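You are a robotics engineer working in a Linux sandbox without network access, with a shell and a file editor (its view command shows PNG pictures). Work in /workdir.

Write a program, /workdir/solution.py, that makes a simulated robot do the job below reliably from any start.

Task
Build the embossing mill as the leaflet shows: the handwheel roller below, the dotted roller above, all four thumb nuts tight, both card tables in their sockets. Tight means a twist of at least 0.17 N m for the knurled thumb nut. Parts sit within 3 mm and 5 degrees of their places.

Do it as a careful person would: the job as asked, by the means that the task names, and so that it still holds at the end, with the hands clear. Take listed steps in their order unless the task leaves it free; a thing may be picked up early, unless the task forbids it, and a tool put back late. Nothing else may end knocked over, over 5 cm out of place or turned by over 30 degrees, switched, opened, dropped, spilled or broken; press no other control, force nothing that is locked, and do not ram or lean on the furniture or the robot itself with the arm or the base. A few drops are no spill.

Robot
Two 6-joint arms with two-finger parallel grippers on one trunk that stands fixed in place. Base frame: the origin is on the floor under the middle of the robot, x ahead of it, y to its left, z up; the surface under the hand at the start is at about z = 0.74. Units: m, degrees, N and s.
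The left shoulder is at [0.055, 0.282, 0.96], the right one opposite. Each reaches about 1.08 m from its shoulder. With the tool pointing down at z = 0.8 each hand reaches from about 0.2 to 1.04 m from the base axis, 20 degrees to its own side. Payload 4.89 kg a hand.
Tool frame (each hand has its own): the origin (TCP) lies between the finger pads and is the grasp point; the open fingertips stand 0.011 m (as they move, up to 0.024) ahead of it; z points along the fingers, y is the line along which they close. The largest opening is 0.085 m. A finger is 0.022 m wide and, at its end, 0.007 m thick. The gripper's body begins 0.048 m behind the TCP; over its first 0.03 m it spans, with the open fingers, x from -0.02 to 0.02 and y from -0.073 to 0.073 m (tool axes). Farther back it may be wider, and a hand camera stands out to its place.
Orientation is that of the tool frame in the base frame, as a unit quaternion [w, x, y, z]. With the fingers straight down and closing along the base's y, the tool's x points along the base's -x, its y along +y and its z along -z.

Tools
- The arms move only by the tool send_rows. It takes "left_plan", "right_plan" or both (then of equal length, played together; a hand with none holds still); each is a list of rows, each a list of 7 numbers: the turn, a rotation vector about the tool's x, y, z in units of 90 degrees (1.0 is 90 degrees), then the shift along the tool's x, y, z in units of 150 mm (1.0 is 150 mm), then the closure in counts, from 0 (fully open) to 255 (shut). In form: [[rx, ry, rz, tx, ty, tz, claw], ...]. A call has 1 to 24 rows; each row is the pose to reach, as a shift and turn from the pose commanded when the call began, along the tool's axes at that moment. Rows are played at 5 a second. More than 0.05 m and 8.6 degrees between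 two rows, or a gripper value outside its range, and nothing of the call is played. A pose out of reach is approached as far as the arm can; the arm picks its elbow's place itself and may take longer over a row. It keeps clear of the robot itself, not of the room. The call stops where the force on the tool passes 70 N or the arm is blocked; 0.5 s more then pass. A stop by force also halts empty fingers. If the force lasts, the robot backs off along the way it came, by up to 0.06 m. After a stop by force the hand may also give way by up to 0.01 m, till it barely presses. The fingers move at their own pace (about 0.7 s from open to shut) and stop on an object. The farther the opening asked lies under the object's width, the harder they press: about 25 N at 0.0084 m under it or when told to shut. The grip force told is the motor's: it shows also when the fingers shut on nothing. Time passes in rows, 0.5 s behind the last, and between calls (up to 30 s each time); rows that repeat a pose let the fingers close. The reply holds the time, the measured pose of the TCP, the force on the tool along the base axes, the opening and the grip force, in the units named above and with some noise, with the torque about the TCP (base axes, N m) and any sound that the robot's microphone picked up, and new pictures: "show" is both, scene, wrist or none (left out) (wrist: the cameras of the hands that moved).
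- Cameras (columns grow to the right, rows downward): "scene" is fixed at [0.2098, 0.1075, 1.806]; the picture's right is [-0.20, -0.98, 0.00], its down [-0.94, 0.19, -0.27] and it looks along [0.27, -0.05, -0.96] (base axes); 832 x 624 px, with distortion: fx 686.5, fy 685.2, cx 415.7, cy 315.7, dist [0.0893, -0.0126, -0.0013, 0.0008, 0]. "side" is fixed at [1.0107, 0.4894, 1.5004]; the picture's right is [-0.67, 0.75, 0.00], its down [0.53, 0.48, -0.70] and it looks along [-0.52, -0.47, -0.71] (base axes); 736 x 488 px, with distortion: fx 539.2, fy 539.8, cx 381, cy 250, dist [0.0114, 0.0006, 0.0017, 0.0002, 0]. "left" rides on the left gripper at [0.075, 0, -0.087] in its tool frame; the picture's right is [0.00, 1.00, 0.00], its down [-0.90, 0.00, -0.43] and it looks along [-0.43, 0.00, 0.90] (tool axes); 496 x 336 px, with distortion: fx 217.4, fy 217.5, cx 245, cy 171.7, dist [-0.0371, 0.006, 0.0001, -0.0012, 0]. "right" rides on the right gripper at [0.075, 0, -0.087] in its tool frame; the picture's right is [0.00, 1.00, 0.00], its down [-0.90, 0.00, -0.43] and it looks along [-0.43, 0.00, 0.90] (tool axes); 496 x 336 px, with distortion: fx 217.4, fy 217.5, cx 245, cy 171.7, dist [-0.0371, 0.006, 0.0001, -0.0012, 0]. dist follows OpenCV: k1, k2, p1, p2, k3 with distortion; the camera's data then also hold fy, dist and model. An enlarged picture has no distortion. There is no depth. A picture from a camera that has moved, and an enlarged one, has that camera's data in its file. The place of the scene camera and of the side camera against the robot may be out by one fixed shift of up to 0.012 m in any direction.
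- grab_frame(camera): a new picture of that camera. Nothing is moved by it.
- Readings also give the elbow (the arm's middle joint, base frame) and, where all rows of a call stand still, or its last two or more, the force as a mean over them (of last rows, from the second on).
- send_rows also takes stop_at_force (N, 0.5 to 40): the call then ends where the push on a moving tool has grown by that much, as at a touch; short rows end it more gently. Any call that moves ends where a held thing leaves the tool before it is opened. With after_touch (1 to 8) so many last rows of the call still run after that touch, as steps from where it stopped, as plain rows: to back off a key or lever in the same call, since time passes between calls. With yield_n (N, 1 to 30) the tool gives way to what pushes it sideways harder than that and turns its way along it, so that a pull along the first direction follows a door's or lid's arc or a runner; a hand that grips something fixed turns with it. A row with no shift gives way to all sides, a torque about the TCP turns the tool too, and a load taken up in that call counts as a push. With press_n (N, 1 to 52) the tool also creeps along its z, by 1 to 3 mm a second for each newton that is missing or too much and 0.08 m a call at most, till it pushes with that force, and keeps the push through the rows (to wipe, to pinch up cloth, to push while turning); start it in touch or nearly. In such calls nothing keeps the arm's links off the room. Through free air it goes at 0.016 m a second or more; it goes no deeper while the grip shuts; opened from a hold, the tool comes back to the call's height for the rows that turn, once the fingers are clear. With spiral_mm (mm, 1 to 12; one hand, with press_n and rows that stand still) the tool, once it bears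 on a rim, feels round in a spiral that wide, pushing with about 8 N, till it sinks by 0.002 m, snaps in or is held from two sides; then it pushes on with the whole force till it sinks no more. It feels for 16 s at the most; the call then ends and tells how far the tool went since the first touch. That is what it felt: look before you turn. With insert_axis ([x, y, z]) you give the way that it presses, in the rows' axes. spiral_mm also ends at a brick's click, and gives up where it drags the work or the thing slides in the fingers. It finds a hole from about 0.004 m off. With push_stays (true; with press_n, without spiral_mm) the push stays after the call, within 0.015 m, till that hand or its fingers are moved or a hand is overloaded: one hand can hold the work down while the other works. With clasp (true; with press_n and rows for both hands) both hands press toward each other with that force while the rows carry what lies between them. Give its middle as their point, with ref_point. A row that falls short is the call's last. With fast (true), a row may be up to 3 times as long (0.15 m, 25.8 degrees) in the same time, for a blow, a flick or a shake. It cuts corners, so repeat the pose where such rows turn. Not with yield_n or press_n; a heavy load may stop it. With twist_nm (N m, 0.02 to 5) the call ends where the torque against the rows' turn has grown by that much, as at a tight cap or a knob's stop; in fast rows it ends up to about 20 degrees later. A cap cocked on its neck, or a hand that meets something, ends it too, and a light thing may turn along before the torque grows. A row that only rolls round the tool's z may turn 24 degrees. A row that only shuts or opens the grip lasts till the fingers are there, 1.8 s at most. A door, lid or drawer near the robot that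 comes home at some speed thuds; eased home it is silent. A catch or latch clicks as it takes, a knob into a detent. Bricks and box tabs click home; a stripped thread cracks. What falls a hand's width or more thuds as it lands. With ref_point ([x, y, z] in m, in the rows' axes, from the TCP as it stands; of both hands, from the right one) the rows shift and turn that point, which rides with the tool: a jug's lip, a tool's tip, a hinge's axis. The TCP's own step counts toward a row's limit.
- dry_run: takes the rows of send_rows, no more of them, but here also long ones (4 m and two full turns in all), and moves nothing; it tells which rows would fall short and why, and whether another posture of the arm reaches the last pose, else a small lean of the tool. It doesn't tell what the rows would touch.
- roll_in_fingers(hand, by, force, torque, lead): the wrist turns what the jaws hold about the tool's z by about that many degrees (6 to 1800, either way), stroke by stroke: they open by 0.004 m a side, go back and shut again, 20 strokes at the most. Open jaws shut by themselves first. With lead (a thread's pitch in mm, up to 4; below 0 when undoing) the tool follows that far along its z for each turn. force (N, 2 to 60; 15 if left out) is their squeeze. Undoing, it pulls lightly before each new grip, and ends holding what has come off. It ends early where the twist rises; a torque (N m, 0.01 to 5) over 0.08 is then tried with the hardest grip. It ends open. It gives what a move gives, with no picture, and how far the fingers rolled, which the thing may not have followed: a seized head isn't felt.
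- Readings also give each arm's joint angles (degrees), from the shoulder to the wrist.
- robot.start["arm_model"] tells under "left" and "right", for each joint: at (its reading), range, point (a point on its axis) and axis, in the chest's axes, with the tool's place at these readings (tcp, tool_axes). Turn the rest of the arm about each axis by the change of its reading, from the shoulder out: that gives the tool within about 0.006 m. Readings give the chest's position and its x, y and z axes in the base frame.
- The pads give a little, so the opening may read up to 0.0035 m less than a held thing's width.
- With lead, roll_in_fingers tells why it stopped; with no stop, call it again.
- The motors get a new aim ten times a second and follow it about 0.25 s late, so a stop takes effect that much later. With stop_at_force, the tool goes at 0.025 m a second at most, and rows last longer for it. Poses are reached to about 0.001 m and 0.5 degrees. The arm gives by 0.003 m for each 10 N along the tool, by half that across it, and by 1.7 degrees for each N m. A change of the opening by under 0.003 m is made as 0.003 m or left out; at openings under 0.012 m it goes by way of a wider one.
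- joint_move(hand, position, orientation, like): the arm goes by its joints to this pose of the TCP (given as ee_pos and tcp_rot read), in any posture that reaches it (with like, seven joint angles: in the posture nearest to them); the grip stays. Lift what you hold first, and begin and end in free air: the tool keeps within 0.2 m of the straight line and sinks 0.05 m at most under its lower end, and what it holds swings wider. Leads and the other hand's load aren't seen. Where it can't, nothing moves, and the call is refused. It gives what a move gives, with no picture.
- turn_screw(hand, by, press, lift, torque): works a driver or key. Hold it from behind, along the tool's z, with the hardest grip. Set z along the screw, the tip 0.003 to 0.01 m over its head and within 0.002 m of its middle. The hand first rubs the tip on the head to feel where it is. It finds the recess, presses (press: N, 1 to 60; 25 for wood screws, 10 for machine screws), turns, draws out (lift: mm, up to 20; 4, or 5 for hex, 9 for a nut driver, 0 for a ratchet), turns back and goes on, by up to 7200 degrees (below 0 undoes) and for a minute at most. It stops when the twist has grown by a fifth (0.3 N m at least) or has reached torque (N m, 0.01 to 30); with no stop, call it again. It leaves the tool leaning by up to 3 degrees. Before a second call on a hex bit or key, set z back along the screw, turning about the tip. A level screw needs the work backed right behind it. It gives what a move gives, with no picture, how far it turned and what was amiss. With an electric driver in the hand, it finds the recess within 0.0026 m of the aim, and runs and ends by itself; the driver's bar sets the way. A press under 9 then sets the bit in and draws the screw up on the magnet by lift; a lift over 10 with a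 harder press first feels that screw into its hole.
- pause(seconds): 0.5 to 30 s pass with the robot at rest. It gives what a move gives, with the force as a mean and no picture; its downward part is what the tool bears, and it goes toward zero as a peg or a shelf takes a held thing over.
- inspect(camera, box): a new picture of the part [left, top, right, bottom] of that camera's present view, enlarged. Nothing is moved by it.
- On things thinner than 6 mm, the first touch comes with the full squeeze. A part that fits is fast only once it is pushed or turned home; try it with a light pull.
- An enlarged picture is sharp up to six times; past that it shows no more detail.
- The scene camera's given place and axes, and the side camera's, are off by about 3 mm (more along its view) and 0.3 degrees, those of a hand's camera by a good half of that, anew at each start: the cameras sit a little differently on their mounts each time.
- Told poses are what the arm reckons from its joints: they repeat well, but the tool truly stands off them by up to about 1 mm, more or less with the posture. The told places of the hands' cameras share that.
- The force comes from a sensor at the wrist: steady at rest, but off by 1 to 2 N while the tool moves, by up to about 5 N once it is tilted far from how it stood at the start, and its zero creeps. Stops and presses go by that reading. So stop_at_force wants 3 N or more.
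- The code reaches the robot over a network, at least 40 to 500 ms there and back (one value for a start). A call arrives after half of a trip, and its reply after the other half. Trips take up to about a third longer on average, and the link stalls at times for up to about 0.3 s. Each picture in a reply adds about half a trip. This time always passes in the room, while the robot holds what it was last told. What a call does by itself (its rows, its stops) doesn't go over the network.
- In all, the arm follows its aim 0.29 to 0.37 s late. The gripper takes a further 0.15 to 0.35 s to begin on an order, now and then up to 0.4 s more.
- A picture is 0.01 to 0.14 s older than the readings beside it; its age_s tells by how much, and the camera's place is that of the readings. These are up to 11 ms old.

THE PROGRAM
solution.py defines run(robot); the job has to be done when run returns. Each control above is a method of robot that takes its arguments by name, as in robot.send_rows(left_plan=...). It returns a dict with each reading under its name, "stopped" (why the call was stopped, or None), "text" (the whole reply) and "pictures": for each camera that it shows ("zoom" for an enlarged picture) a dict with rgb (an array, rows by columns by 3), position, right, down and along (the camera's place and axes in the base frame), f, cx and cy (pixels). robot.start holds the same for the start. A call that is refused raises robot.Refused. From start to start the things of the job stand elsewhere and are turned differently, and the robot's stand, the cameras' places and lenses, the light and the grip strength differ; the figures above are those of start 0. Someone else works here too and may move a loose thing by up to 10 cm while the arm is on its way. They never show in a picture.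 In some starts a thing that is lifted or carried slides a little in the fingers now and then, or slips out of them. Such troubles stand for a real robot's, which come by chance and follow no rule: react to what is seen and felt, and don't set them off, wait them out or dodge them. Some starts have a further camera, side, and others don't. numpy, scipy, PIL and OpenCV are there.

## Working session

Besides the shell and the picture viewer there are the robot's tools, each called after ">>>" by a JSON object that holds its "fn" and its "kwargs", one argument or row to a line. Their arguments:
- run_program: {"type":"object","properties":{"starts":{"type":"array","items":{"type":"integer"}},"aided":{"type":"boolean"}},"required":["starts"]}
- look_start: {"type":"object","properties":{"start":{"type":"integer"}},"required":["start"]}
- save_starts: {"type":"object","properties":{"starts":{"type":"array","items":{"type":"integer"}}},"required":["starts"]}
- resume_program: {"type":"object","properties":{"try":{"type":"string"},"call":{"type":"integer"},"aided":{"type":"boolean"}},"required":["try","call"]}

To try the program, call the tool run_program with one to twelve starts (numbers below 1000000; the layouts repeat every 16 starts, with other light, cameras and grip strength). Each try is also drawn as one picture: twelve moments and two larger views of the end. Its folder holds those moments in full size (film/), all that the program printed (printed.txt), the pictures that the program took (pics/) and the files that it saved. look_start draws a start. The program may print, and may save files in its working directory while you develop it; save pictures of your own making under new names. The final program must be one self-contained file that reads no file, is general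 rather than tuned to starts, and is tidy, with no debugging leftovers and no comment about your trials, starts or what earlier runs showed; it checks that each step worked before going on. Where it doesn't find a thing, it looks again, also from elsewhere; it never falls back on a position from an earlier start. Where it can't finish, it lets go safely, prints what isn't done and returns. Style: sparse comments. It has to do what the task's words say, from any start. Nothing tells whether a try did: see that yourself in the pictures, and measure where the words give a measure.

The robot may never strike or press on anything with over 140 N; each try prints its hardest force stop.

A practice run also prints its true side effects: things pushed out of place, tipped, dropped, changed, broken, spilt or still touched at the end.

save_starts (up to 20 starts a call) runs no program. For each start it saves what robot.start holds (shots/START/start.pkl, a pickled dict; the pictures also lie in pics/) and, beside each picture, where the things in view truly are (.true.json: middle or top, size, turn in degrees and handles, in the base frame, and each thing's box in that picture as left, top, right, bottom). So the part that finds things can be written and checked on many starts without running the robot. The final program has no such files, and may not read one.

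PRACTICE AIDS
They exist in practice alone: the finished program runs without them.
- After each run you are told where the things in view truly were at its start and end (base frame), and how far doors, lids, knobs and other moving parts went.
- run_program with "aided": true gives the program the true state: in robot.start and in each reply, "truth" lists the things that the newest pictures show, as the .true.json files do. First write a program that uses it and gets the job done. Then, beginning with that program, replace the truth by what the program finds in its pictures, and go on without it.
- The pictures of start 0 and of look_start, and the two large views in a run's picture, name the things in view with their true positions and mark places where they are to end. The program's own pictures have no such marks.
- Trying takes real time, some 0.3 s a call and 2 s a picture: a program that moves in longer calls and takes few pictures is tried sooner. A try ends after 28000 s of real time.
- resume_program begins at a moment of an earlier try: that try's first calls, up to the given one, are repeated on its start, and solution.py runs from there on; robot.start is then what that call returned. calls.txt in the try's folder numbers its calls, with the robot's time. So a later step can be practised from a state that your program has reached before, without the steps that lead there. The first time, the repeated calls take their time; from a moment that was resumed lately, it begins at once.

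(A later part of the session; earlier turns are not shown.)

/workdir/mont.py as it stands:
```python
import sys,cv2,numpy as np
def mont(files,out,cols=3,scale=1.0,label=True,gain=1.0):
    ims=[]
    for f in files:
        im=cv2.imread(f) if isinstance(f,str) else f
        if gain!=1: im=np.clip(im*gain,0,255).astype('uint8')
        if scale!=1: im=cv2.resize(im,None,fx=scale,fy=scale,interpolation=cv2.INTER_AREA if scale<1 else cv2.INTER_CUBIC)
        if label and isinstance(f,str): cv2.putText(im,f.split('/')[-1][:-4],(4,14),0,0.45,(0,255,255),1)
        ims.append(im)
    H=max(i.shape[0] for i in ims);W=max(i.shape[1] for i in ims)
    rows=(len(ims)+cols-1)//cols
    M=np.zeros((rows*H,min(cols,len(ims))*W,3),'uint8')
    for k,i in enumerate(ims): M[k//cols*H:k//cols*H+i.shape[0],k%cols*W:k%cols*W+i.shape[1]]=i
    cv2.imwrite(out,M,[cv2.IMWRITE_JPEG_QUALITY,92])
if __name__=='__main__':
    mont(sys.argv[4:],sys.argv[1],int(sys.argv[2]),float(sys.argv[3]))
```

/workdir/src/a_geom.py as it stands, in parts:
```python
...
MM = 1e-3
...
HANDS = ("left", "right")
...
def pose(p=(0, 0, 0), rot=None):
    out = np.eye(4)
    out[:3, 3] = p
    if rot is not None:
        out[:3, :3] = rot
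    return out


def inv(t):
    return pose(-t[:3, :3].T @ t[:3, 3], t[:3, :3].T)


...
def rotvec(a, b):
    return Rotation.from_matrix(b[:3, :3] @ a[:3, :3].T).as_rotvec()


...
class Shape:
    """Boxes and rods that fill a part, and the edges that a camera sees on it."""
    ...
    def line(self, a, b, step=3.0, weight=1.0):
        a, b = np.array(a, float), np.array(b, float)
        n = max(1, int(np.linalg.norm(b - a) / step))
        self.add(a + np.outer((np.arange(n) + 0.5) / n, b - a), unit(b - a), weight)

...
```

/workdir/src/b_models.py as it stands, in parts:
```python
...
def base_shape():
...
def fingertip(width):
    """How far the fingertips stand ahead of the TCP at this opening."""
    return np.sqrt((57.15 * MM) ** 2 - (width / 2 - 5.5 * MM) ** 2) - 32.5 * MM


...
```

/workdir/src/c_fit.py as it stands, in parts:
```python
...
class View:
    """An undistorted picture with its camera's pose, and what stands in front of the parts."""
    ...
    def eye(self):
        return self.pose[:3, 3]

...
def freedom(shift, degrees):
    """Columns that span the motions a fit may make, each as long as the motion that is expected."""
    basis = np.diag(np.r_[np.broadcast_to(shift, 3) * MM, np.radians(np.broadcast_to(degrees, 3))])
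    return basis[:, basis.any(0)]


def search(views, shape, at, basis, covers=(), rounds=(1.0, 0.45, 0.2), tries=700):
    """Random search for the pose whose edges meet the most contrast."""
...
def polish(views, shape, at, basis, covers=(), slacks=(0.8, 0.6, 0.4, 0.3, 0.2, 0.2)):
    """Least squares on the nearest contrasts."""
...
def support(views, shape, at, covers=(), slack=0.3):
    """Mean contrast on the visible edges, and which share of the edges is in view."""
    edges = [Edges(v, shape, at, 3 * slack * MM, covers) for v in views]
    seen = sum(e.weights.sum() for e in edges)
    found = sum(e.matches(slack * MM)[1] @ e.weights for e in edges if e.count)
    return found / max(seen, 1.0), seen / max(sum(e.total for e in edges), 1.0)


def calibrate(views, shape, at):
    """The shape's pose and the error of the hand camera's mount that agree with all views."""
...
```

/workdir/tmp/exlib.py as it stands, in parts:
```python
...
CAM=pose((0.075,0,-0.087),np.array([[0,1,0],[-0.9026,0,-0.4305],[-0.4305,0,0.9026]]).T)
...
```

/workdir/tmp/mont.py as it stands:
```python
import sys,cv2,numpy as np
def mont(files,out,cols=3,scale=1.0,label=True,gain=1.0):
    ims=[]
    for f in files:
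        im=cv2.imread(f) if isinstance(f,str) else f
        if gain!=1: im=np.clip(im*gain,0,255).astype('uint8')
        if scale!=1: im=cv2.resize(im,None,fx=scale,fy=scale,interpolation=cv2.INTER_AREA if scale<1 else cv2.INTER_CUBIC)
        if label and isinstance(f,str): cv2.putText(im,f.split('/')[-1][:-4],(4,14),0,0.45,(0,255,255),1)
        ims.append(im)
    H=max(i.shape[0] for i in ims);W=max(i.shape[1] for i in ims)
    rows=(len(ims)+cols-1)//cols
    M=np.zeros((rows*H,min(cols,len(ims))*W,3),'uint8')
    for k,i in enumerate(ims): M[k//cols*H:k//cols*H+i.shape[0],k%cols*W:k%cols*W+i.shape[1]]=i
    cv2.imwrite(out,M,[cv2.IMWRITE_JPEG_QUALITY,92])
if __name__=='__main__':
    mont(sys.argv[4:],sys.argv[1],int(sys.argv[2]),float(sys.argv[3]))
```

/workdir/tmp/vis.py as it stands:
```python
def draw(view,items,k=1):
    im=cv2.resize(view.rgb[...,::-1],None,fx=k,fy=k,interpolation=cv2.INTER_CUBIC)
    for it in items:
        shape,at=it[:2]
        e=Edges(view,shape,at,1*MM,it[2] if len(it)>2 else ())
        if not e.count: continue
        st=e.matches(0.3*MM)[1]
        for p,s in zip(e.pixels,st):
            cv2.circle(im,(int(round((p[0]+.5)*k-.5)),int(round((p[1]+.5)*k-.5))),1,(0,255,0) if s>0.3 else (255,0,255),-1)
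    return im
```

>>> {"fn": "run_program", "kwargs": {
  "starts": [13,2,9,4],
  "aided": true
}}

```text
start 13: the program ran to its end; ended at 153 s after 97 calls; force stops 0; side effects: none; picture: runs/007_start13/film.png
truly, at the start (base frame, m): lower bearing block middle [0.782, 0.309, 0.759], turned -100.0 degrees; lower bearing block middle [0.543, -0.249, 0.759], turned -131.0 degrees; spacer block middle [0.55, 0.348, 0.762], turned 178.0 degrees; spacer block middle [0.692, 0.157, 0.762], turned 90.0 degrees; bearing cap middle [0.48, 0.245, 0.757], turned -167.0 degrees; bearing cap middle [0.635, -0.186, 0.757], turned -142.0 degrees; handwheel roller middle [0.537, -0.091, 0.775], turned -90.0 degrees; dotted roller middle [0.537, 0.155, 0.775], turned -90.0 degrees; card table middle [0.77, 0.429, 0.771], turned -102.0 degrees; card table middle [0.61, -0.383, 0.76], turned -31.0 degrees; knurled thumb nut middle [0.779, 0.167, 0.755], turned -73.0 degrees; knurled thumb nut middle [0.659, 0.434, 0.746], turned 117.0 degrees; knurled thumb nut middle [0.778, 0.008, 0.755], turned -93.0 degrees; knurled thumb nut middle [0.446, -0.122, 0.751], turned 93.0 degrees; grey work board middle [0.622, 0.04, 0.759], turned -90.0 degrees; mill base middle [0.682, 0.04, 0.796], turned -90.0 degrees
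truly, at the end (base frame, m): lower bearing block middle [0.782, 0.309, 0.759], turned -100.0 degrees; lower bearing block middle [0.543, -0.249, 0.759], turned -131.0 degrees; spacer block middle [0.55, 0.348, 0.762], turned 178.0 degrees; spacer block middle [0.692, 0.157, 0.762], turned 90.0 degrees; bearing cap middle [0.48, 0.245, 0.757], turned -167.0 degrees; bearing cap middle [0.635, -0.186, 0.757], turned -142.0 degrees; handwheel roller middle [0.537, -0.091, 0.775], turned -90.0 degrees; dotted roller middle [0.537, 0.155, 0.775], turned -90.0 degrees; card table middle [0.77, 0.429, 0.771], turned -102.0 degrees; card table middle [0.61, -0.383, 0.76], turned -31.0 degrees; knurled thumb nut middle [0.779, 0.167, 0.755], turned -73.0 degrees; knurled thumb nut middle [0.659, 0.434, 0.746], turned 117.0 degrees; knurled thumb nut middle [0.778, 0.008, 0.755], turned -93.0 degrees; knurled thumb nut middle [0.446, -0.122, 0.751], turned 93.0 degrees
t0 1798467522.2928786
[-65.4, -29.4, 0.0, 125.0, 95.5, 89.8, -35.4] [-0.021, 0.227, 1.3302]
[-70.1, -45.5, 0.0, 130.6, 84.9, 89.9, -50.1] [-0.0371, -0.1318, 1.2581]
t1 1798467625.6258872 103.3330090045929

start 2: the program ran to its end; ended at 141 s after 96 calls; force stops 2, the hardest at 83 N; side effects: none; picture: runs/007_start2/film.png
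truly, at the start (base frame, m): lower bearing block middle [0.677, 0.386, 0.759], turned -165.0 degrees; lower bearing block middle [0.621, -0.141, 0.759], turned 9.0 degrees; spacer block middle [0.332, 0.149, 0.75], turned -3.0 degrees; spacer block middle [0.559, 0.166, 0.762], turned -77.0 degrees; bearing cap middle [0.562, 0.281, 0.757], turned -98.0 degrees; bearing cap middle [0.467, -0.272, 0.757], turned 52.0 degrees; handwheel roller middle [0.374, -0.179, 0.767], turned -78.0 degrees; dotted roller middle [0.437, 0.155, 0.775], turned -90.0 degrees; card table middle [0.502, 0.359, 0.772], turned 12.0 degrees; card table middle [0.575, -0.319, 0.772], turned 96.0 degrees; knurled thumb nut middle [0.472, 0.262, 0.755], turned 8.0 degrees; knurled thumb nut middle [0.484, 0.085, 0.755], turned 41.0 degrees; knurled thumb nut middle [0.662, -0.35, 0.749], turned 116.0 degrees; knurled thumb nut middle [0.396, 0.051, 0.755], turned 19.0 degrees; embossing mill leaflet middle [0.835, 0.003, 0.873], turned -88.0 degrees; mill base middle [0.582, 0.04, 0.796], turned -90.0 degrees
truly, at the end (base frame, m): lower bearing block middle [0.677, 0.386, 0.759], turned -165.0 degrees; lower bearing block middle [0.621, -0.141, 0.759], turned 9.0 degrees; spacer block middle [0.332, 0.149, 0.75], turned -3.0 degrees; spacer block middle [0.559, 0.166, 0.762], turned -77.0 degrees; bearing cap middle [0.562, 0.281, 0.757], turned -98.0 degrees; bearing cap middle [0.467, -0.272, 0.757], turned 52.0 degrees; handwheel roller middle [0.374, -0.179, 0.767], turned -78.0 degrees; dotted roller middle [0.437, 0.155, 0.775], turned -90.0 degrees; card table middle [0.502, 0.359, 0.772], turned 12.0 degrees; card table middle [0.575, -0.319, 0.772], turned 96.0 degrees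; knurled thumb nut middle [0.472, 0.262, 0.755], turned 8.0 degrees; knurled thumb nut middle [0.484, 0.085, 0.755], turned 41.0 degrees; knurled thumb nut middle [0.662, -0.35, 0.749], turned 116.0 degrees; knurled thumb nut middle [0.396, 0.051, 0.755], turned 19.0 degrees
t0 1798467521.6041493
[-65.3, -29.4, 0.0, 125.0, 95.5, 89.8, -35.2] [-0.021, 0.228, 1.3302]
STOP stopped in row 10 (right hand): the force on the tool passed its limit at 83 N (the readings are from after the stop); the commanded pose is now the measured one
[-62.4, -47.1, 0.0, 131.5, 87.4, 91.4, -44.8] [-0.0779, -0.141, 1.2491]
STOP stopped in row 9 (right hand): the arm was blocked; the commanded pose is now the measured one
STOP stopped in row 14 (right hand): the force on the tool passed its limit at 78 N (the readings are from after the stop); the commanded pose is now the measured one
t1 1798467618.8868732 97.28272414207458

start 9: the program ran to its end; ended at 127 s after 96 calls; force stops 0; side effects: none; picture: runs/007_start9/film.png
truly, at the start (base frame, m): lower bearing block middle [0.387, 0.298, 0.759], turned 26.0 degrees; lower bearing block middle [0.528, -0.256, 0.759], turned 85.0 degrees; spacer block middle [0.236, 0.146, 0.753], turned -4.0 degrees; spacer block middle [0.452, -0.227, 0.762], turned -13.0 degrees; bearing cap middle [0.516, 0.163, 0.757], turned 17.0 degrees; bearing cap middle [0.27, -0.226, 0.757], turned 162.0 degrees; handwheel roller middle [0.337, -0.141, 0.775], turned -90.0 degrees; dotted roller middle [0.337, 0.105, 0.775], turned -90.0 degrees; card table middle [0.58, 0.346, 0.772], turned 93.0 degrees; card table middle [0.565, -0.354, 0.772], turned 126.0 degrees; knurled thumb nut middle [0.6, 0.252, 0.746], turned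 178.0 degrees; knurled thumb nut middle [0.48, 0.256, 0.755], turned -26.0 degrees; knurled thumb nut middle [0.372, -0.343, 0.755], turned -32.0 degrees; knurled thumb nut middle [0.57, -0.049, 0.755], turned 0.0 degrees; embossing mill leaflet middle [0.748, -0.027, 0.873], turned -83.0 degrees; mill base middle [0.482, -0.01, 0.796], turned -90.0 degrees
truly, at the end (base frame, m): lower bearing block middle [0.387, 0.298, 0.759], turned 26.0 degrees; lower bearing block middle [0.528, -0.256, 0.759], turned 85.0 degrees; spacer block middle [0.236, 0.146, 0.753], turned -4.0 degrees; spacer block middle [0.452, -0.227, 0.762], turned -13.0 degrees; bearing cap middle [0.516, 0.163, 0.757], turned 17.0 degrees; bearing cap middle [0.27, -0.226, 0.757], turned 162.0 degrees; handwheel roller middle [0.337, -0.141, 0.775], turned -90.0 degrees; dotted roller middle [0.337, 0.105, 0.775], turned -90.0 degrees; card table middle [0.58, 0.346, 0.772], turned 93.0 degrees; card table middle [0.565, -0.354, 0.772], turned 126.0 degrees; knurled thumb nut middle [0.6, 0.252, 0.746], turned 178.0 degrees; knurled thumb nut middle [0.48, 0.256, 0.755], turned -26.0 degrees; knurled thumb nut middle [0.372, -0.343, 0.755], turned -32.0 degrees; knurled thumb nut middle [0.57, -0.049, 0.755], turned 0.0 degrees
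t0 1798467522.7357273
[-65.7, -29.6, 0.0, 125.1, 95.5, 89.6, -35.9] [-0.0201, 0.226, 1.3299]
[-70.5, -45.7, 0.0, 130.6, 84.7, 89.6, -50.4] [-0.035, -0.1309, 1.2571]
t1 1798467613.7986085 91.06288146972656

start 4: the program ran to its end; ended at 133 s after 96 calls; force stops 0; side effects: none; picture: runs/007_start4/film.png
truly, at the start (base frame, m): lower bearing block middle [0.393, 0.32, 0.759], turned -64.0 degrees; lower bearing block middle [0.511, -0.248, 0.759], turned 8.0 degrees; spacer block middle [0.502, 0.451, 0.75], turned 83.0 degrees; spacer block middle [0.477, -0.127, 0.762], turned -166.0 degrees; bearing cap middle [0.326, 0.205, 0.757], turned 168.0 degrees; bearing cap middle [0.445, -0.305, 0.757], turned 10.0 degrees; handwheel roller middle [0.331, 0.02, 0.767], turned 87.0 degrees; dotted roller middle [0.387, 0.155, 0.775], turned -90.0 degrees; card table middle [0.499, 0.271, 0.772], turned 60.0 degrees; card table middle [0.33, -0.194, 0.772], turned -1.0 degrees; knurled thumb nut middle [0.428, 0.127, 0.755], turned -120.0 degrees; knurled thumb nut middle [0.647, 0.386, 0.749], turned 7.0 degrees; knurled thumb nut middle [0.632, -0.245, 0.755], turned -158.0 degrees; knurled thumb nut middle [0.418, -0.071, 0.755], turned 30.0 degrees; mill base middle [0.532, 0.04, 0.796], turned -90.0 degrees; embossing mill leaflet middle [0.797, 0.006, 0.873], turned -79.0 degrees
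truly, at the end (base frame, m): lower bearing block middle [0.393, 0.32, 0.759], turned -64.0 degrees; lower bearing block middle [0.511, -0.248, 0.759], turned 8.0 degrees; spacer block middle [0.502, 0.451, 0.75], turned 83.0 degrees; spacer block middle [0.477, -0.127, 0.762], turned -166.0 degrees; bearing cap middle [0.326, 0.205, 0.757], turned 168.0 degrees; bearing cap middle [0.445, -0.305, 0.757], turned 10.0 degrees; handwheel roller middle [0.331, 0.02, 0.767], turned 87.0 degrees; dotted roller middle [0.387, 0.155, 0.775], turned -90.0 degrees; card table middle [0.499, 0.271, 0.772], turned 60.0 degrees; card table middle [0.33, -0.194, 0.772], turned -1.0 degrees; knurled thumb nut middle [0.428, 0.127, 0.755], turned -120.0 degrees; knurled thumb nut middle [0.647, 0.386, 0.749], turned 7.0 degrees; knurled thumb nut middle [0.632, -0.245, 0.755], turned -158.0 degrees; knurled thumb nut middle [0.418, -0.071, 0.755], turned 30.0 degrees
t0 1798467522.5805035
[-65.2, -29.4, 0.0, 125.0, 95.7, 90.0, -35.1] [-0.0211, 0.228, 1.33]
[-64.6, -47.0, 0.0, 131.3, 87.1, 92.1, -47.2] [-0.0669, -0.1362, 1.2501]
t1 1798467621.6228652 99.04236197471619
```

```bash
cd /workdir; grep "^t[01]\|STOP" runs/*/printed.txt | tail -12 | cut -c1-200
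```

```text
runs/006_start15/printed.txt:STOP stopped in row 7 (left hand): the force on the tool changed by as much as was asked; the commanded pose now lies on the row's line, as far along as the tool got
runs/007_start13/printed.txt:t0 1798467522.2928786
runs/007_start13/printed.txt:t1 1798467625.6258872 103.3330090045929
runs/007_start2/printed.txt:t0 1798467521.6041493
runs/007_start2/printed.txt:STOP stopped in row 10 (right hand): the force on the tool passed its limit at 83 N (the readings are from after the stop); the commanded pose is now the measured one
runs/007_start2/printed.txt:STOP stopped in row 9 (right hand): the arm was blocked; the commanded pose is now the measured one
runs/007_start2/printed.txt:STOP stopped in row 14 (right hand): the force on the tool passed its limit at 78 N (the readings are from after the stop); the commanded pose is now the measured one
runs/007_start2/printed.txt:t1 1798467618.8868732 97.28272414207458
runs/007_start4/printed.txt:t0 1798467522.5805035
runs/007_start4/printed.txt:t1 1798467621.6228652 99.04236197471619
runs/007_start9/printed.txt:t0 1798467522.7357273
runs/007_start9/printed.txt:t1 1798467613.7986085 91.06288146972656
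```

```bash
cd /workdir
python3 -c "
import pickle,cv2
from mont import mont
ims=[]
for s in (2,4,9,13):
    D=pickle.load(open(f'runs/007_start{s}/views.pkl','rb')); ims.append(D['scene']['rgb'][...,::-1].copy())
mont(ims,'tmp/a.jpg',2,0.75)"; python3 mont.py tmp/b.jpg 2 0.9 $(ls runs/007_start2/film/* | sed -n '3p;12p'); ls runs/007_start2/film
```

```text
00_0s.png
01_8s.png
02_20s.png
03_37s.png
04_47s.png
05_57s.png
06_68s.png
07_78s.png
08_92s.png
09_113s.png
10_129s.png
11_141s.png
```

View /workdir/tmp/a.jpg

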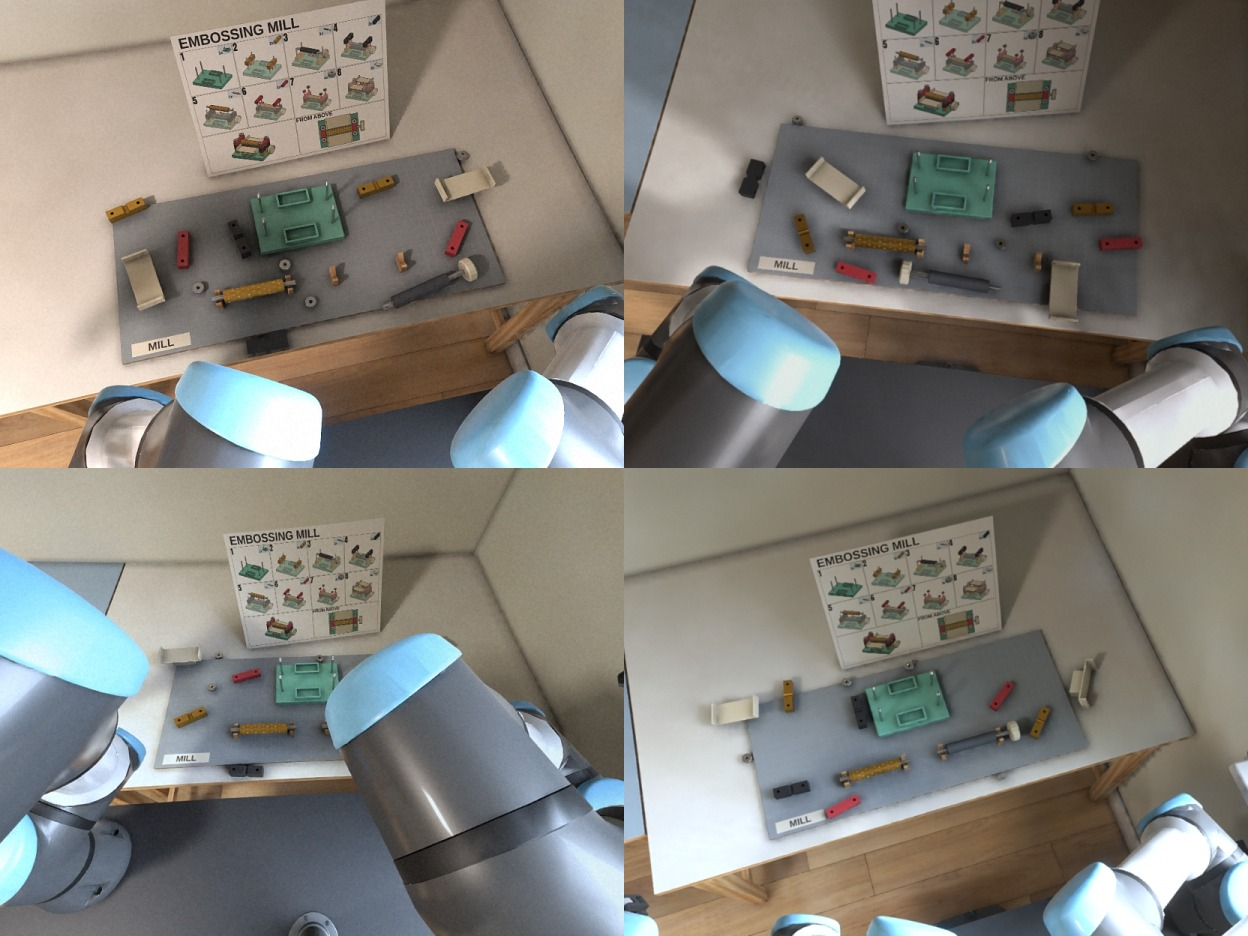

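View /workdir/tmp/b.jpg

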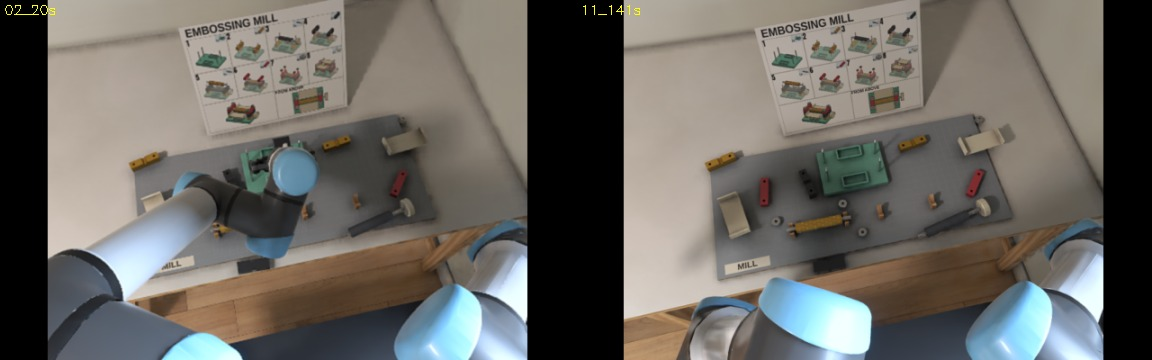

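```bash
cd /workdir; cat > tmp/ortho.py <<'EOF'
import pickle,cv2,numpy as np,json
from mont import mont
ims=[]
for s in (2,3,5,9,13,12):
    d=pickle.load(open(f'shots/{s}/start.pkl','rb')); c=d['pictures']['scene']
    b=[t for t in json.load(open(f'shots/{s}/pics/000_scene.true.json'))['things'] if t['name']=='mill base'][0]['centre']
    X,Y=np.meshgrid(np.arange(1.25,-0.1,-.003),np.arange(.8,-.9,-.003),indexing='ij')
    P=np.stack([X,Y,X*0+.74],-1)-c['position']; z=P@c['along']; u=P@c['right']/z; v=P@c['down']/z; r=u*u+v*v; k=1+c['dist'][0]*r+c['dist'][1]*r*r
    im=cv2.remap(c['rgb'][...,::-1].copy(),(c['cx']+c['f']*u*k).astype('f4'),(c['cy']+c['f']*v*k).astype('f4'),1)
    for y in(-.5,-.6,-.7,.5): cv2.line(im,(int((.8-y)/.003),0),(int((.8-y)/.003),500),(0,255,255),1); cv2.putText(im,str(y),(int((.8-y)/.003)-28,440),0,.35,(0,0,255))
    for x in(-.3,.15,.5): cv2.line(im,(0,int((1.25-x-b[0])/.003)),(600,int((1.25-x-b[0])/.003)),(255,255,0),1)
    cv2.putText(im,f'{s} {b[:2]}',(4,14),0,.5,(0,0,255)); ims.append(im)
mont(ims,'tmp/a.jpg',3,0.85)
EOF
python3 tmp/ortho.py; grep -h -o '"name": "embossing mill leaflet"[^}]*' shots/*/pics/*.true.json | cut -c34-150 | sort -u | head -20
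```

```text
 "centre": [0.706, -0.021, 0.873], "size": [0.42, 0.193, 0.265], "yaw": -92.0, "tilt": 0, "foot_top_z": [0.74, 1.005]
 "centre": [0.728, 0.112, 0.873], "size": [0.42, 0.193, 0.265], "yaw": -87.0, "tilt": 0, "foot_top_z": [0.74, 1.005],
 "centre": [0.729, 0.014, 0.873], "size": [0.42, 0.193, 0.265], "yaw": -85.0, "tilt": 0, "foot_top_z": [0.74, 1.005],
 "centre": [0.744, 0.062, 0.873], "size": [0.42, 0.193, 0.265], "yaw": -88.0, "tilt": 0, "foot_top_z": [0.74, 1.005],
 "centre": [0.748, -0.027, 0.873], "size": [0.42, 0.193, 0.265], "yaw": -83.0, "tilt": 0, "foot_top_z": [0.74, 1.005]
 "centre": [0.772, 0.106, 0.873], "size": [0.42, 0.193, 0.265], "yaw": -87.0, "tilt": 0, "foot_top_z": [0.74, 1.005],
 "centre": [0.797, 0.006, 0.873], "size": [0.42, 0.193, 0.265], "yaw": -79.0, "tilt": 0, "foot_top_z": [0.74, 1.005],
 "centre": [0.835, 0.003, 0.873], "size": [0.42, 0.193, 0.265], "yaw": -88.0, "tilt": 0, "foot_top_z": [0.74, 1.005],
 "centre": [0.839, 0.065, 0.873], "size": [0.42, 0.193, 0.265], "yaw": -98.0, "tilt": 0, "foot_top_z": [0.74, 1.005],
```

View /workdir/tmp/a.jpg

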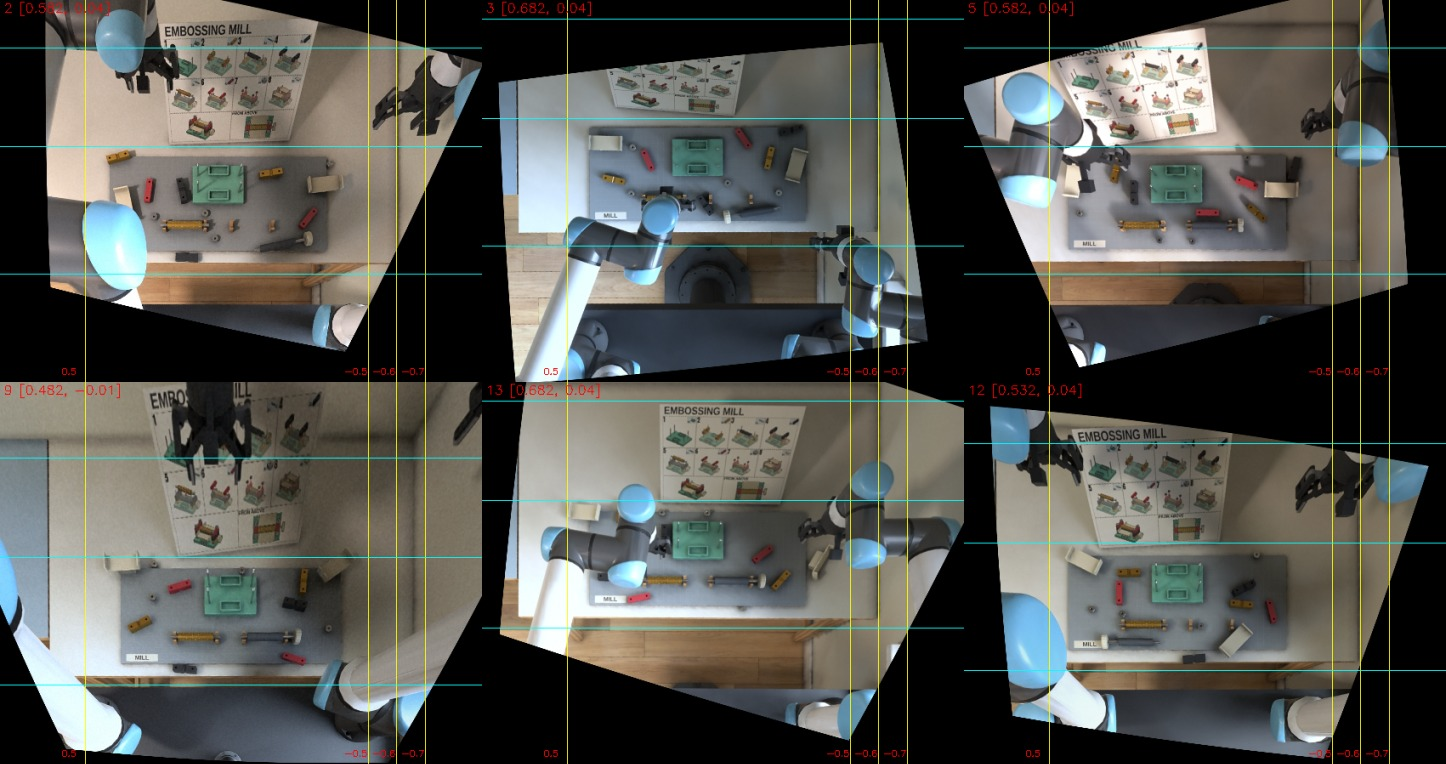

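```bash
cd /workdir
python3 -c "
import pickle,cv2,numpy as np
from mont import mont
ims=[]
D=pickle.load(open('runs/007_start13/views.pkl','rb'))
def g(D,k):
    im=D[k]['rgb'][...,::-1].copy(); cv2.putText(im,k,(4,14),0,0.5,(0,255,255),1); return im
ims+=[g(D,k) for k in('leftpad0','leftpad1','rightpad1')]
for k,z in D.items():
    if k.startswith('look') and z['thing']['tilt']>60: ims.append(g(D,k))
D=pickle.load(open('runs/007_start2/views.pkl','rb'))
for k,z in D.items():
    if k.startswith('look') and z['thing']['tilt']>60: ims.append(g(D,k))
mont(ims,'tmp/a.jpg',3)"
```

```text
(no output)
```

View /workdir/tmp/a.jpg

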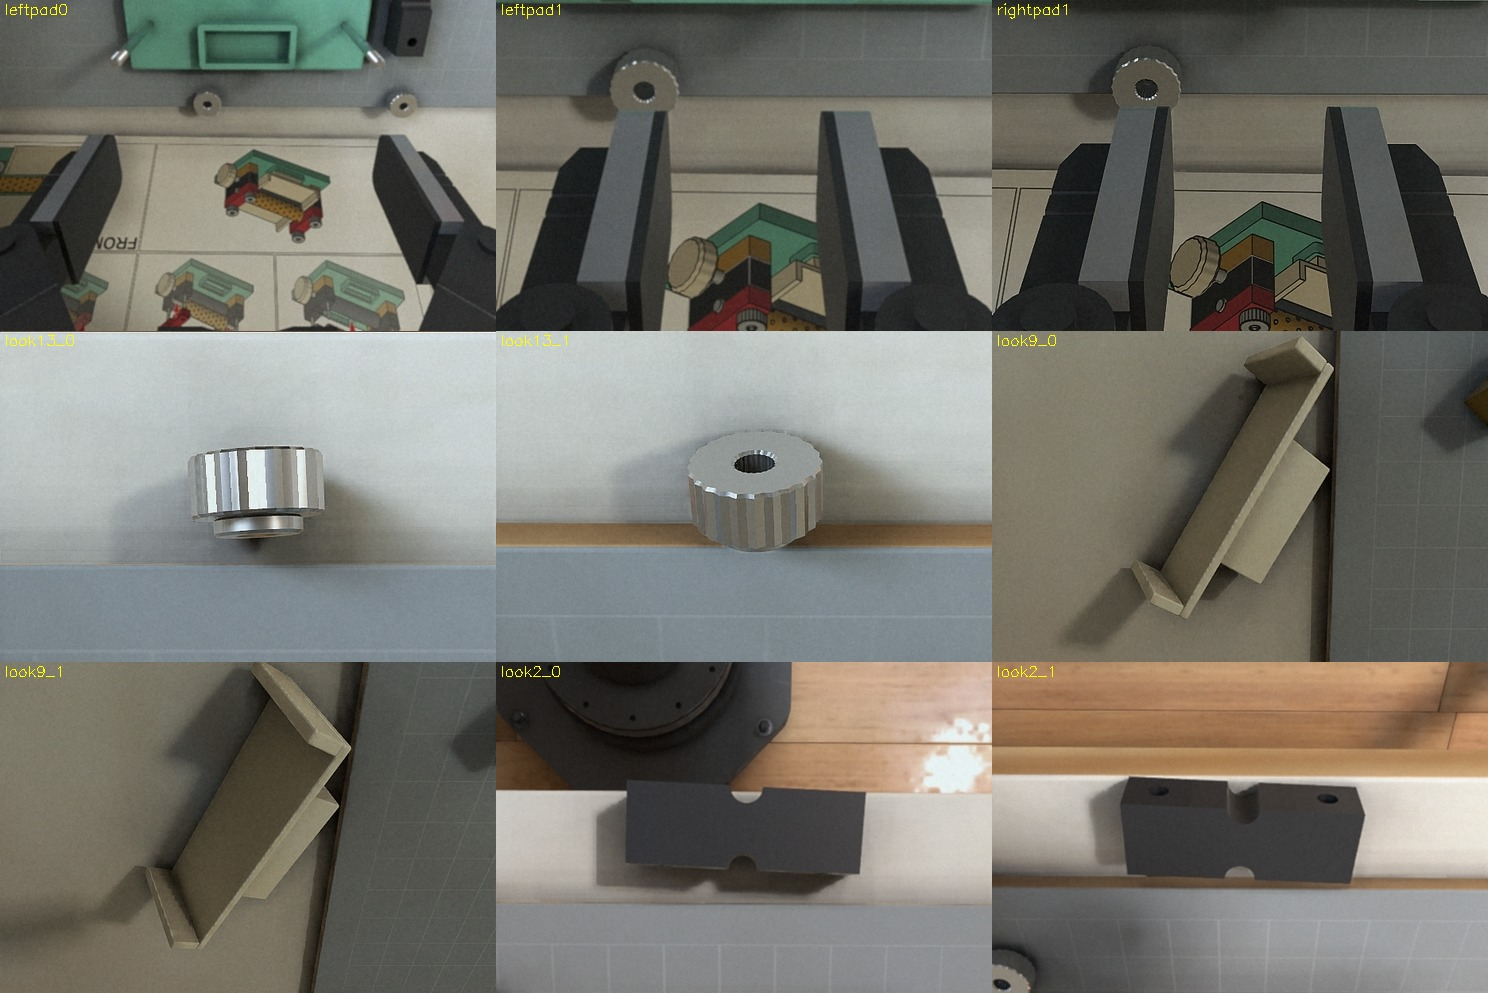

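```bash
cd /workdir; cat > tmp/t5.py <<'EOF'
exec(''.join(open(f).read() for f in('src/a_geom.py','src/b_models.py','src/c_fit.py','tmp/vis.py','tmp/exlib.py')))
from mont import mont
def pads_shape(width,i=1.35,o=6.5,x=11,L=31.5):
    s,w,tip=Shape(20),width/MM/2,fingertip(width)/MM
    for k in(-1,1):
        for y in (w+i,w+o): s.line((x,y*k,tip-5),(x,y*k,tip-L),1.5)
        s.line((x,(w+i)*k,tip-L),(x,(w+o)*k,tip-L),.8)
        s.line((x-.3,(w+.5)*k,tip-3.4),(x-.3,(w+o-.5)*k,tip-3.4),.8)
        s.line((-x,w*k,tip-5),(-x,w*k,tip-30),1.5)
    return s
s=base_shape(); ims=[]
for st in (2,4,9,13):
    D=pickle.load(open(f'runs/007_start{st}/views.pkl','rb'))
    B=pose(np.array([t for t in D['truth'] if t['name']=='mill base'][0]['centre'])-[0,0,.047])
    for h in HANDS:
        for sel in (range(6),(0,1,2,3,4),(0,4,2)):
            vs=[View(D[f'{h}{i}']) for i in sel]
            at,m=calibrate(vs,s,B)
            print(st,h,len(vs),'base',(at[:3,3]-B[:3,3])*1000,np.degrees(rotvec(B,at)),'mount',m[:3,3]*1000,np.degrees(rotvec(np.eye(4),m)),end=' ')
            if len(vs)==6:
                r=np.array([(polish([v],s,at,freedom(2,0))[:3,3]-at[:3,3])*1000 for v in vs]); print('res',r.std(0),end=' ')
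                told=[inv(D[k]['tool'])@View(D[k]).told for k in D if k.startswith(h) or (k.startswith('look') and D[k]['hand']==h)]
                tm=pose(np.mean([t[:3,3] for t in told],0),Rotation.from_matrix([t[:3,:3] for t in told]).mean().as_matrix())
                true=tm@m; print('\n      told',tm[:3,3]*1000,'sd',np.std([t[:3,3] for t in told],0)*1000,'true',true[:3,3]*1000,np.degrees(rotvec(CAM,true)),end='')
                z=D[h+'pad1']; v=View(z,m); T=v.told@inv(tm); ps=pads_shape(z['w'])
                a=polish([v],ps,search([v],ps,T,freedom(.7,0)),freedom(2,0)); print(' pad',z['w'],(inv(T)@a)[:3,3]*1000,np.round(support([v],ps,a),2),end=''); ims.append(draw(v,[(ps,a)]))
            print()
mont(ims[:6],'tmp/a.jpg',3)
EOF
python3 tmp/t5.py
```

```text
2 left 6 base [0.1  0.36 0.32] [ 0.03 -0.03 -0.02] mount [-0.51  0.04 -0.16] [ 0.    0.06 -0.01] res [0.14 0.11 0.19] 
      told [ 74.91  -0.23 -87.86] sd [0.29 0.26 0.21] true [ 74.94  -0.74 -88.02] [-0.07  0.04 -0.08] pad 0.0216 [ 0.83 -0.08 -1.38] [0.77 0.65]
2 left 5 base [0.13 0.35 0.22] [ 0.03 -0.02 -0.02] mount [-0.51 -0.11 -0.14] [-0.02  0.06 -0.01] 
2 left 3 base [0.15 0.34 0.13] [ 0.03 -0.01 -0.03] mount [-0.34 -0.1  -0.09] [-0.03  0.04 -0.03] 
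2 right 6 base [-1.35  0.27 -1.51] [-0.    0.04  0.02] mount [-1.01 -0.01 -2.17] [-0.27  0.04 -0.05] res [0.12 0.14 0.14] 
      told [ 75.55  -0.   -87.41] sd [0.41 0.45 0.29] true [ 76.49  -1.02 -89.36] [-0.02 -0.22 -0.13] pad 0.0216 [ 1.22  0.09 -0.57] [0.75 0.66]
2 right 5 base [-1.38  0.28 -1.48] [-0.    0.04  0.01] mount [-0.98 -0.01 -2.24] [-0.29  0.03 -0.05] 
2 right 3 base [-1.24  0.09 -1.93] [ 0.01  0.03 -0.04] mount [-0.86 -0.18 -1.75] [-0.26 -0.   -0.03] 
4 left 6 base [ 0.45 -0.27 -0.17] [-0.04 -0.02 -0.01] mount [ 0.05 -1.24  3.66] [-0.13 -0.06 -0.15] res [0.23 0.17 0.31] 
      told [ 75.15  -0.21 -87.93] sd [0.27 0.24 0.22] true [ 74.69  -0.17 -84.09] [ 0.14 -0.11 -0.09] pad 0.022 [ 0.65 -0.15  1.47] [0.71 0.65]
4 left 5 base [ 0.42 -0.28 -0.12] [-0.04 -0.01  0.01] mount [ 0.02 -1.26  3.62] [-0.14 -0.05 -0.15] 
4 left 3 base [0.32 0.14 0.94] [-0.02 -0.03 -0.06] mount [ 0.23 -0.61  2.92] [-0.12 -0.07 -0.11] 
4 right 6 base [-0.05 -0.06 -1.3 ] [-0.03 -0.05  0.05] mount [ 0.11 -0.4   2.25] [-0.    0.09  0.08] res [0.16 0.13 0.3 ] 
      told [ 75.19   0.52 -87.36] sd [0.31 0.33 0.22] true [ 74.58   0.63 -85.17] [-0.1   0.    0.04] pad 0.022 [ 1.16  0.58 -0.89] [0.74 0.64]
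4 right 5 base [-0.05 -0.08 -1.31] [-0.04 -0.04  0.06] mount [ 0.06 -0.54  2.23] [-0.03  0.1   0.08] 
4 right 3 base [-0.06 -0.02 -1.1 ] [-0.03 -0.03  0.05] mount [ 0.2  -0.44  2.19] [-0.01  0.08  0.06] 
9 left 6 base [-0.19 -0.43  0.7 ] [-0.09 -0.09 -0.02] mount [-0.6  -0.16  2.65] [-0.08 -0.06  0.07] res [0.2  0.09 0.26] 
      told [ 75.24   0.09 -87.97] sd [0.25 0.26 0.19] true [ 74.24  -0.52 -85.5 ] [ 0.1  -0.11  0.14] pad 0.022 [ 0.69 -0.12 -1.93] [0.78 0.64]
9 left 5 base [-0.21 -0.44  0.72] [-0.09 -0.08 -0.02] mount [-0.58 -0.25  2.6 ] [-0.11 -0.06  0.07] 
9 left 3 base [-0.45 -0.3   1.11] [-0.07 -0.04  0.05] mount [-0.54  0.    2.33] [-0.08 -0.03  0.02] 
9 right 6 base [ 1.18  0.02 -0.52] [-0.1  -0.09  0.06] mount [-0.09 -0.75 -1.27] [-0.04  0.11  0.12] res [0.16 0.17 0.34] 
      told [ 74.58   0.55 -87.43] sd [0.44 0.43 0.26] true [ 75.81   0.46 -88.26] [-0.08 -0.1   0.12] pad 0.0215 [ 1.01  0.45 -2.23] [0.72 0.65]
9 right 5 base [ 1.16  0.03 -0.53] [-0.09 -0.07  0.05] mount [-0.06 -0.86 -1.31] [-0.06  0.1   0.12] 
9 right 3 base [ 1.06 -0.21 -0.86] [-0.06 -0.04  0.09] mount [-0.08 -1.08 -0.83] [-0.02  0.1   0.08] 
13 left 6 base [-0.15  0.23 -0.26] [-0.01 -0.04 -0.06] mount [-0.   -1.75  0.54] [-0.1   0.04  0.02] res [0.1  0.07 0.2 ] 
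      told [ 75.09   0.13 -87.82] sd [0.31 0.25 0.17] true [ 76.43   0.13 -86.58] [-0.04 -0.09 -0.03] pad 0.0216 [ 0.95  0.04 -1.33] [0.72 0.65]
13 left 5 base [-0.19  0.25 -0.21] [-0.01 -0.04 -0.06] mount [-0.   -1.71  0.46] [-0.11  0.04  0.02] 
13 left 3 base [-0.24  0.37  0.07] [-0.01 -0.02 -0.05] mount [ 0.1  -1.43  0.21] [-0.1   0.02 -0.01] 
13 right 6 base [-0.03  0.17  0.4 ] [-0.05  0.    0.09] mount [-0.75 -0.49  2.76] [-0.15 -0.08 -0.04] res [0.09 0.21 0.3 ] 
      told [ 74.59  -0.14 -87.41] sd [0.33 0.41 0.22] true [ 73.84  -0.89 -84.71] [ 0.12 -0.14 -0.03] pad 0.0216 [ 0.24 -0.14 -1.71] [0.73 0.63]
13 right 5 base [-0.01  0.18  0.31] [-0.06  0.    0.1 ] mount [-0.8  -0.51  2.77] [-0.14 -0.07 -0.05] 
13 right 3 base [-0.17  0.65  1.39] [-0.04 -0.01  0.08] mount [-0.6   0.22  1.94] [-0.12 -0.08 -0.03] 
```

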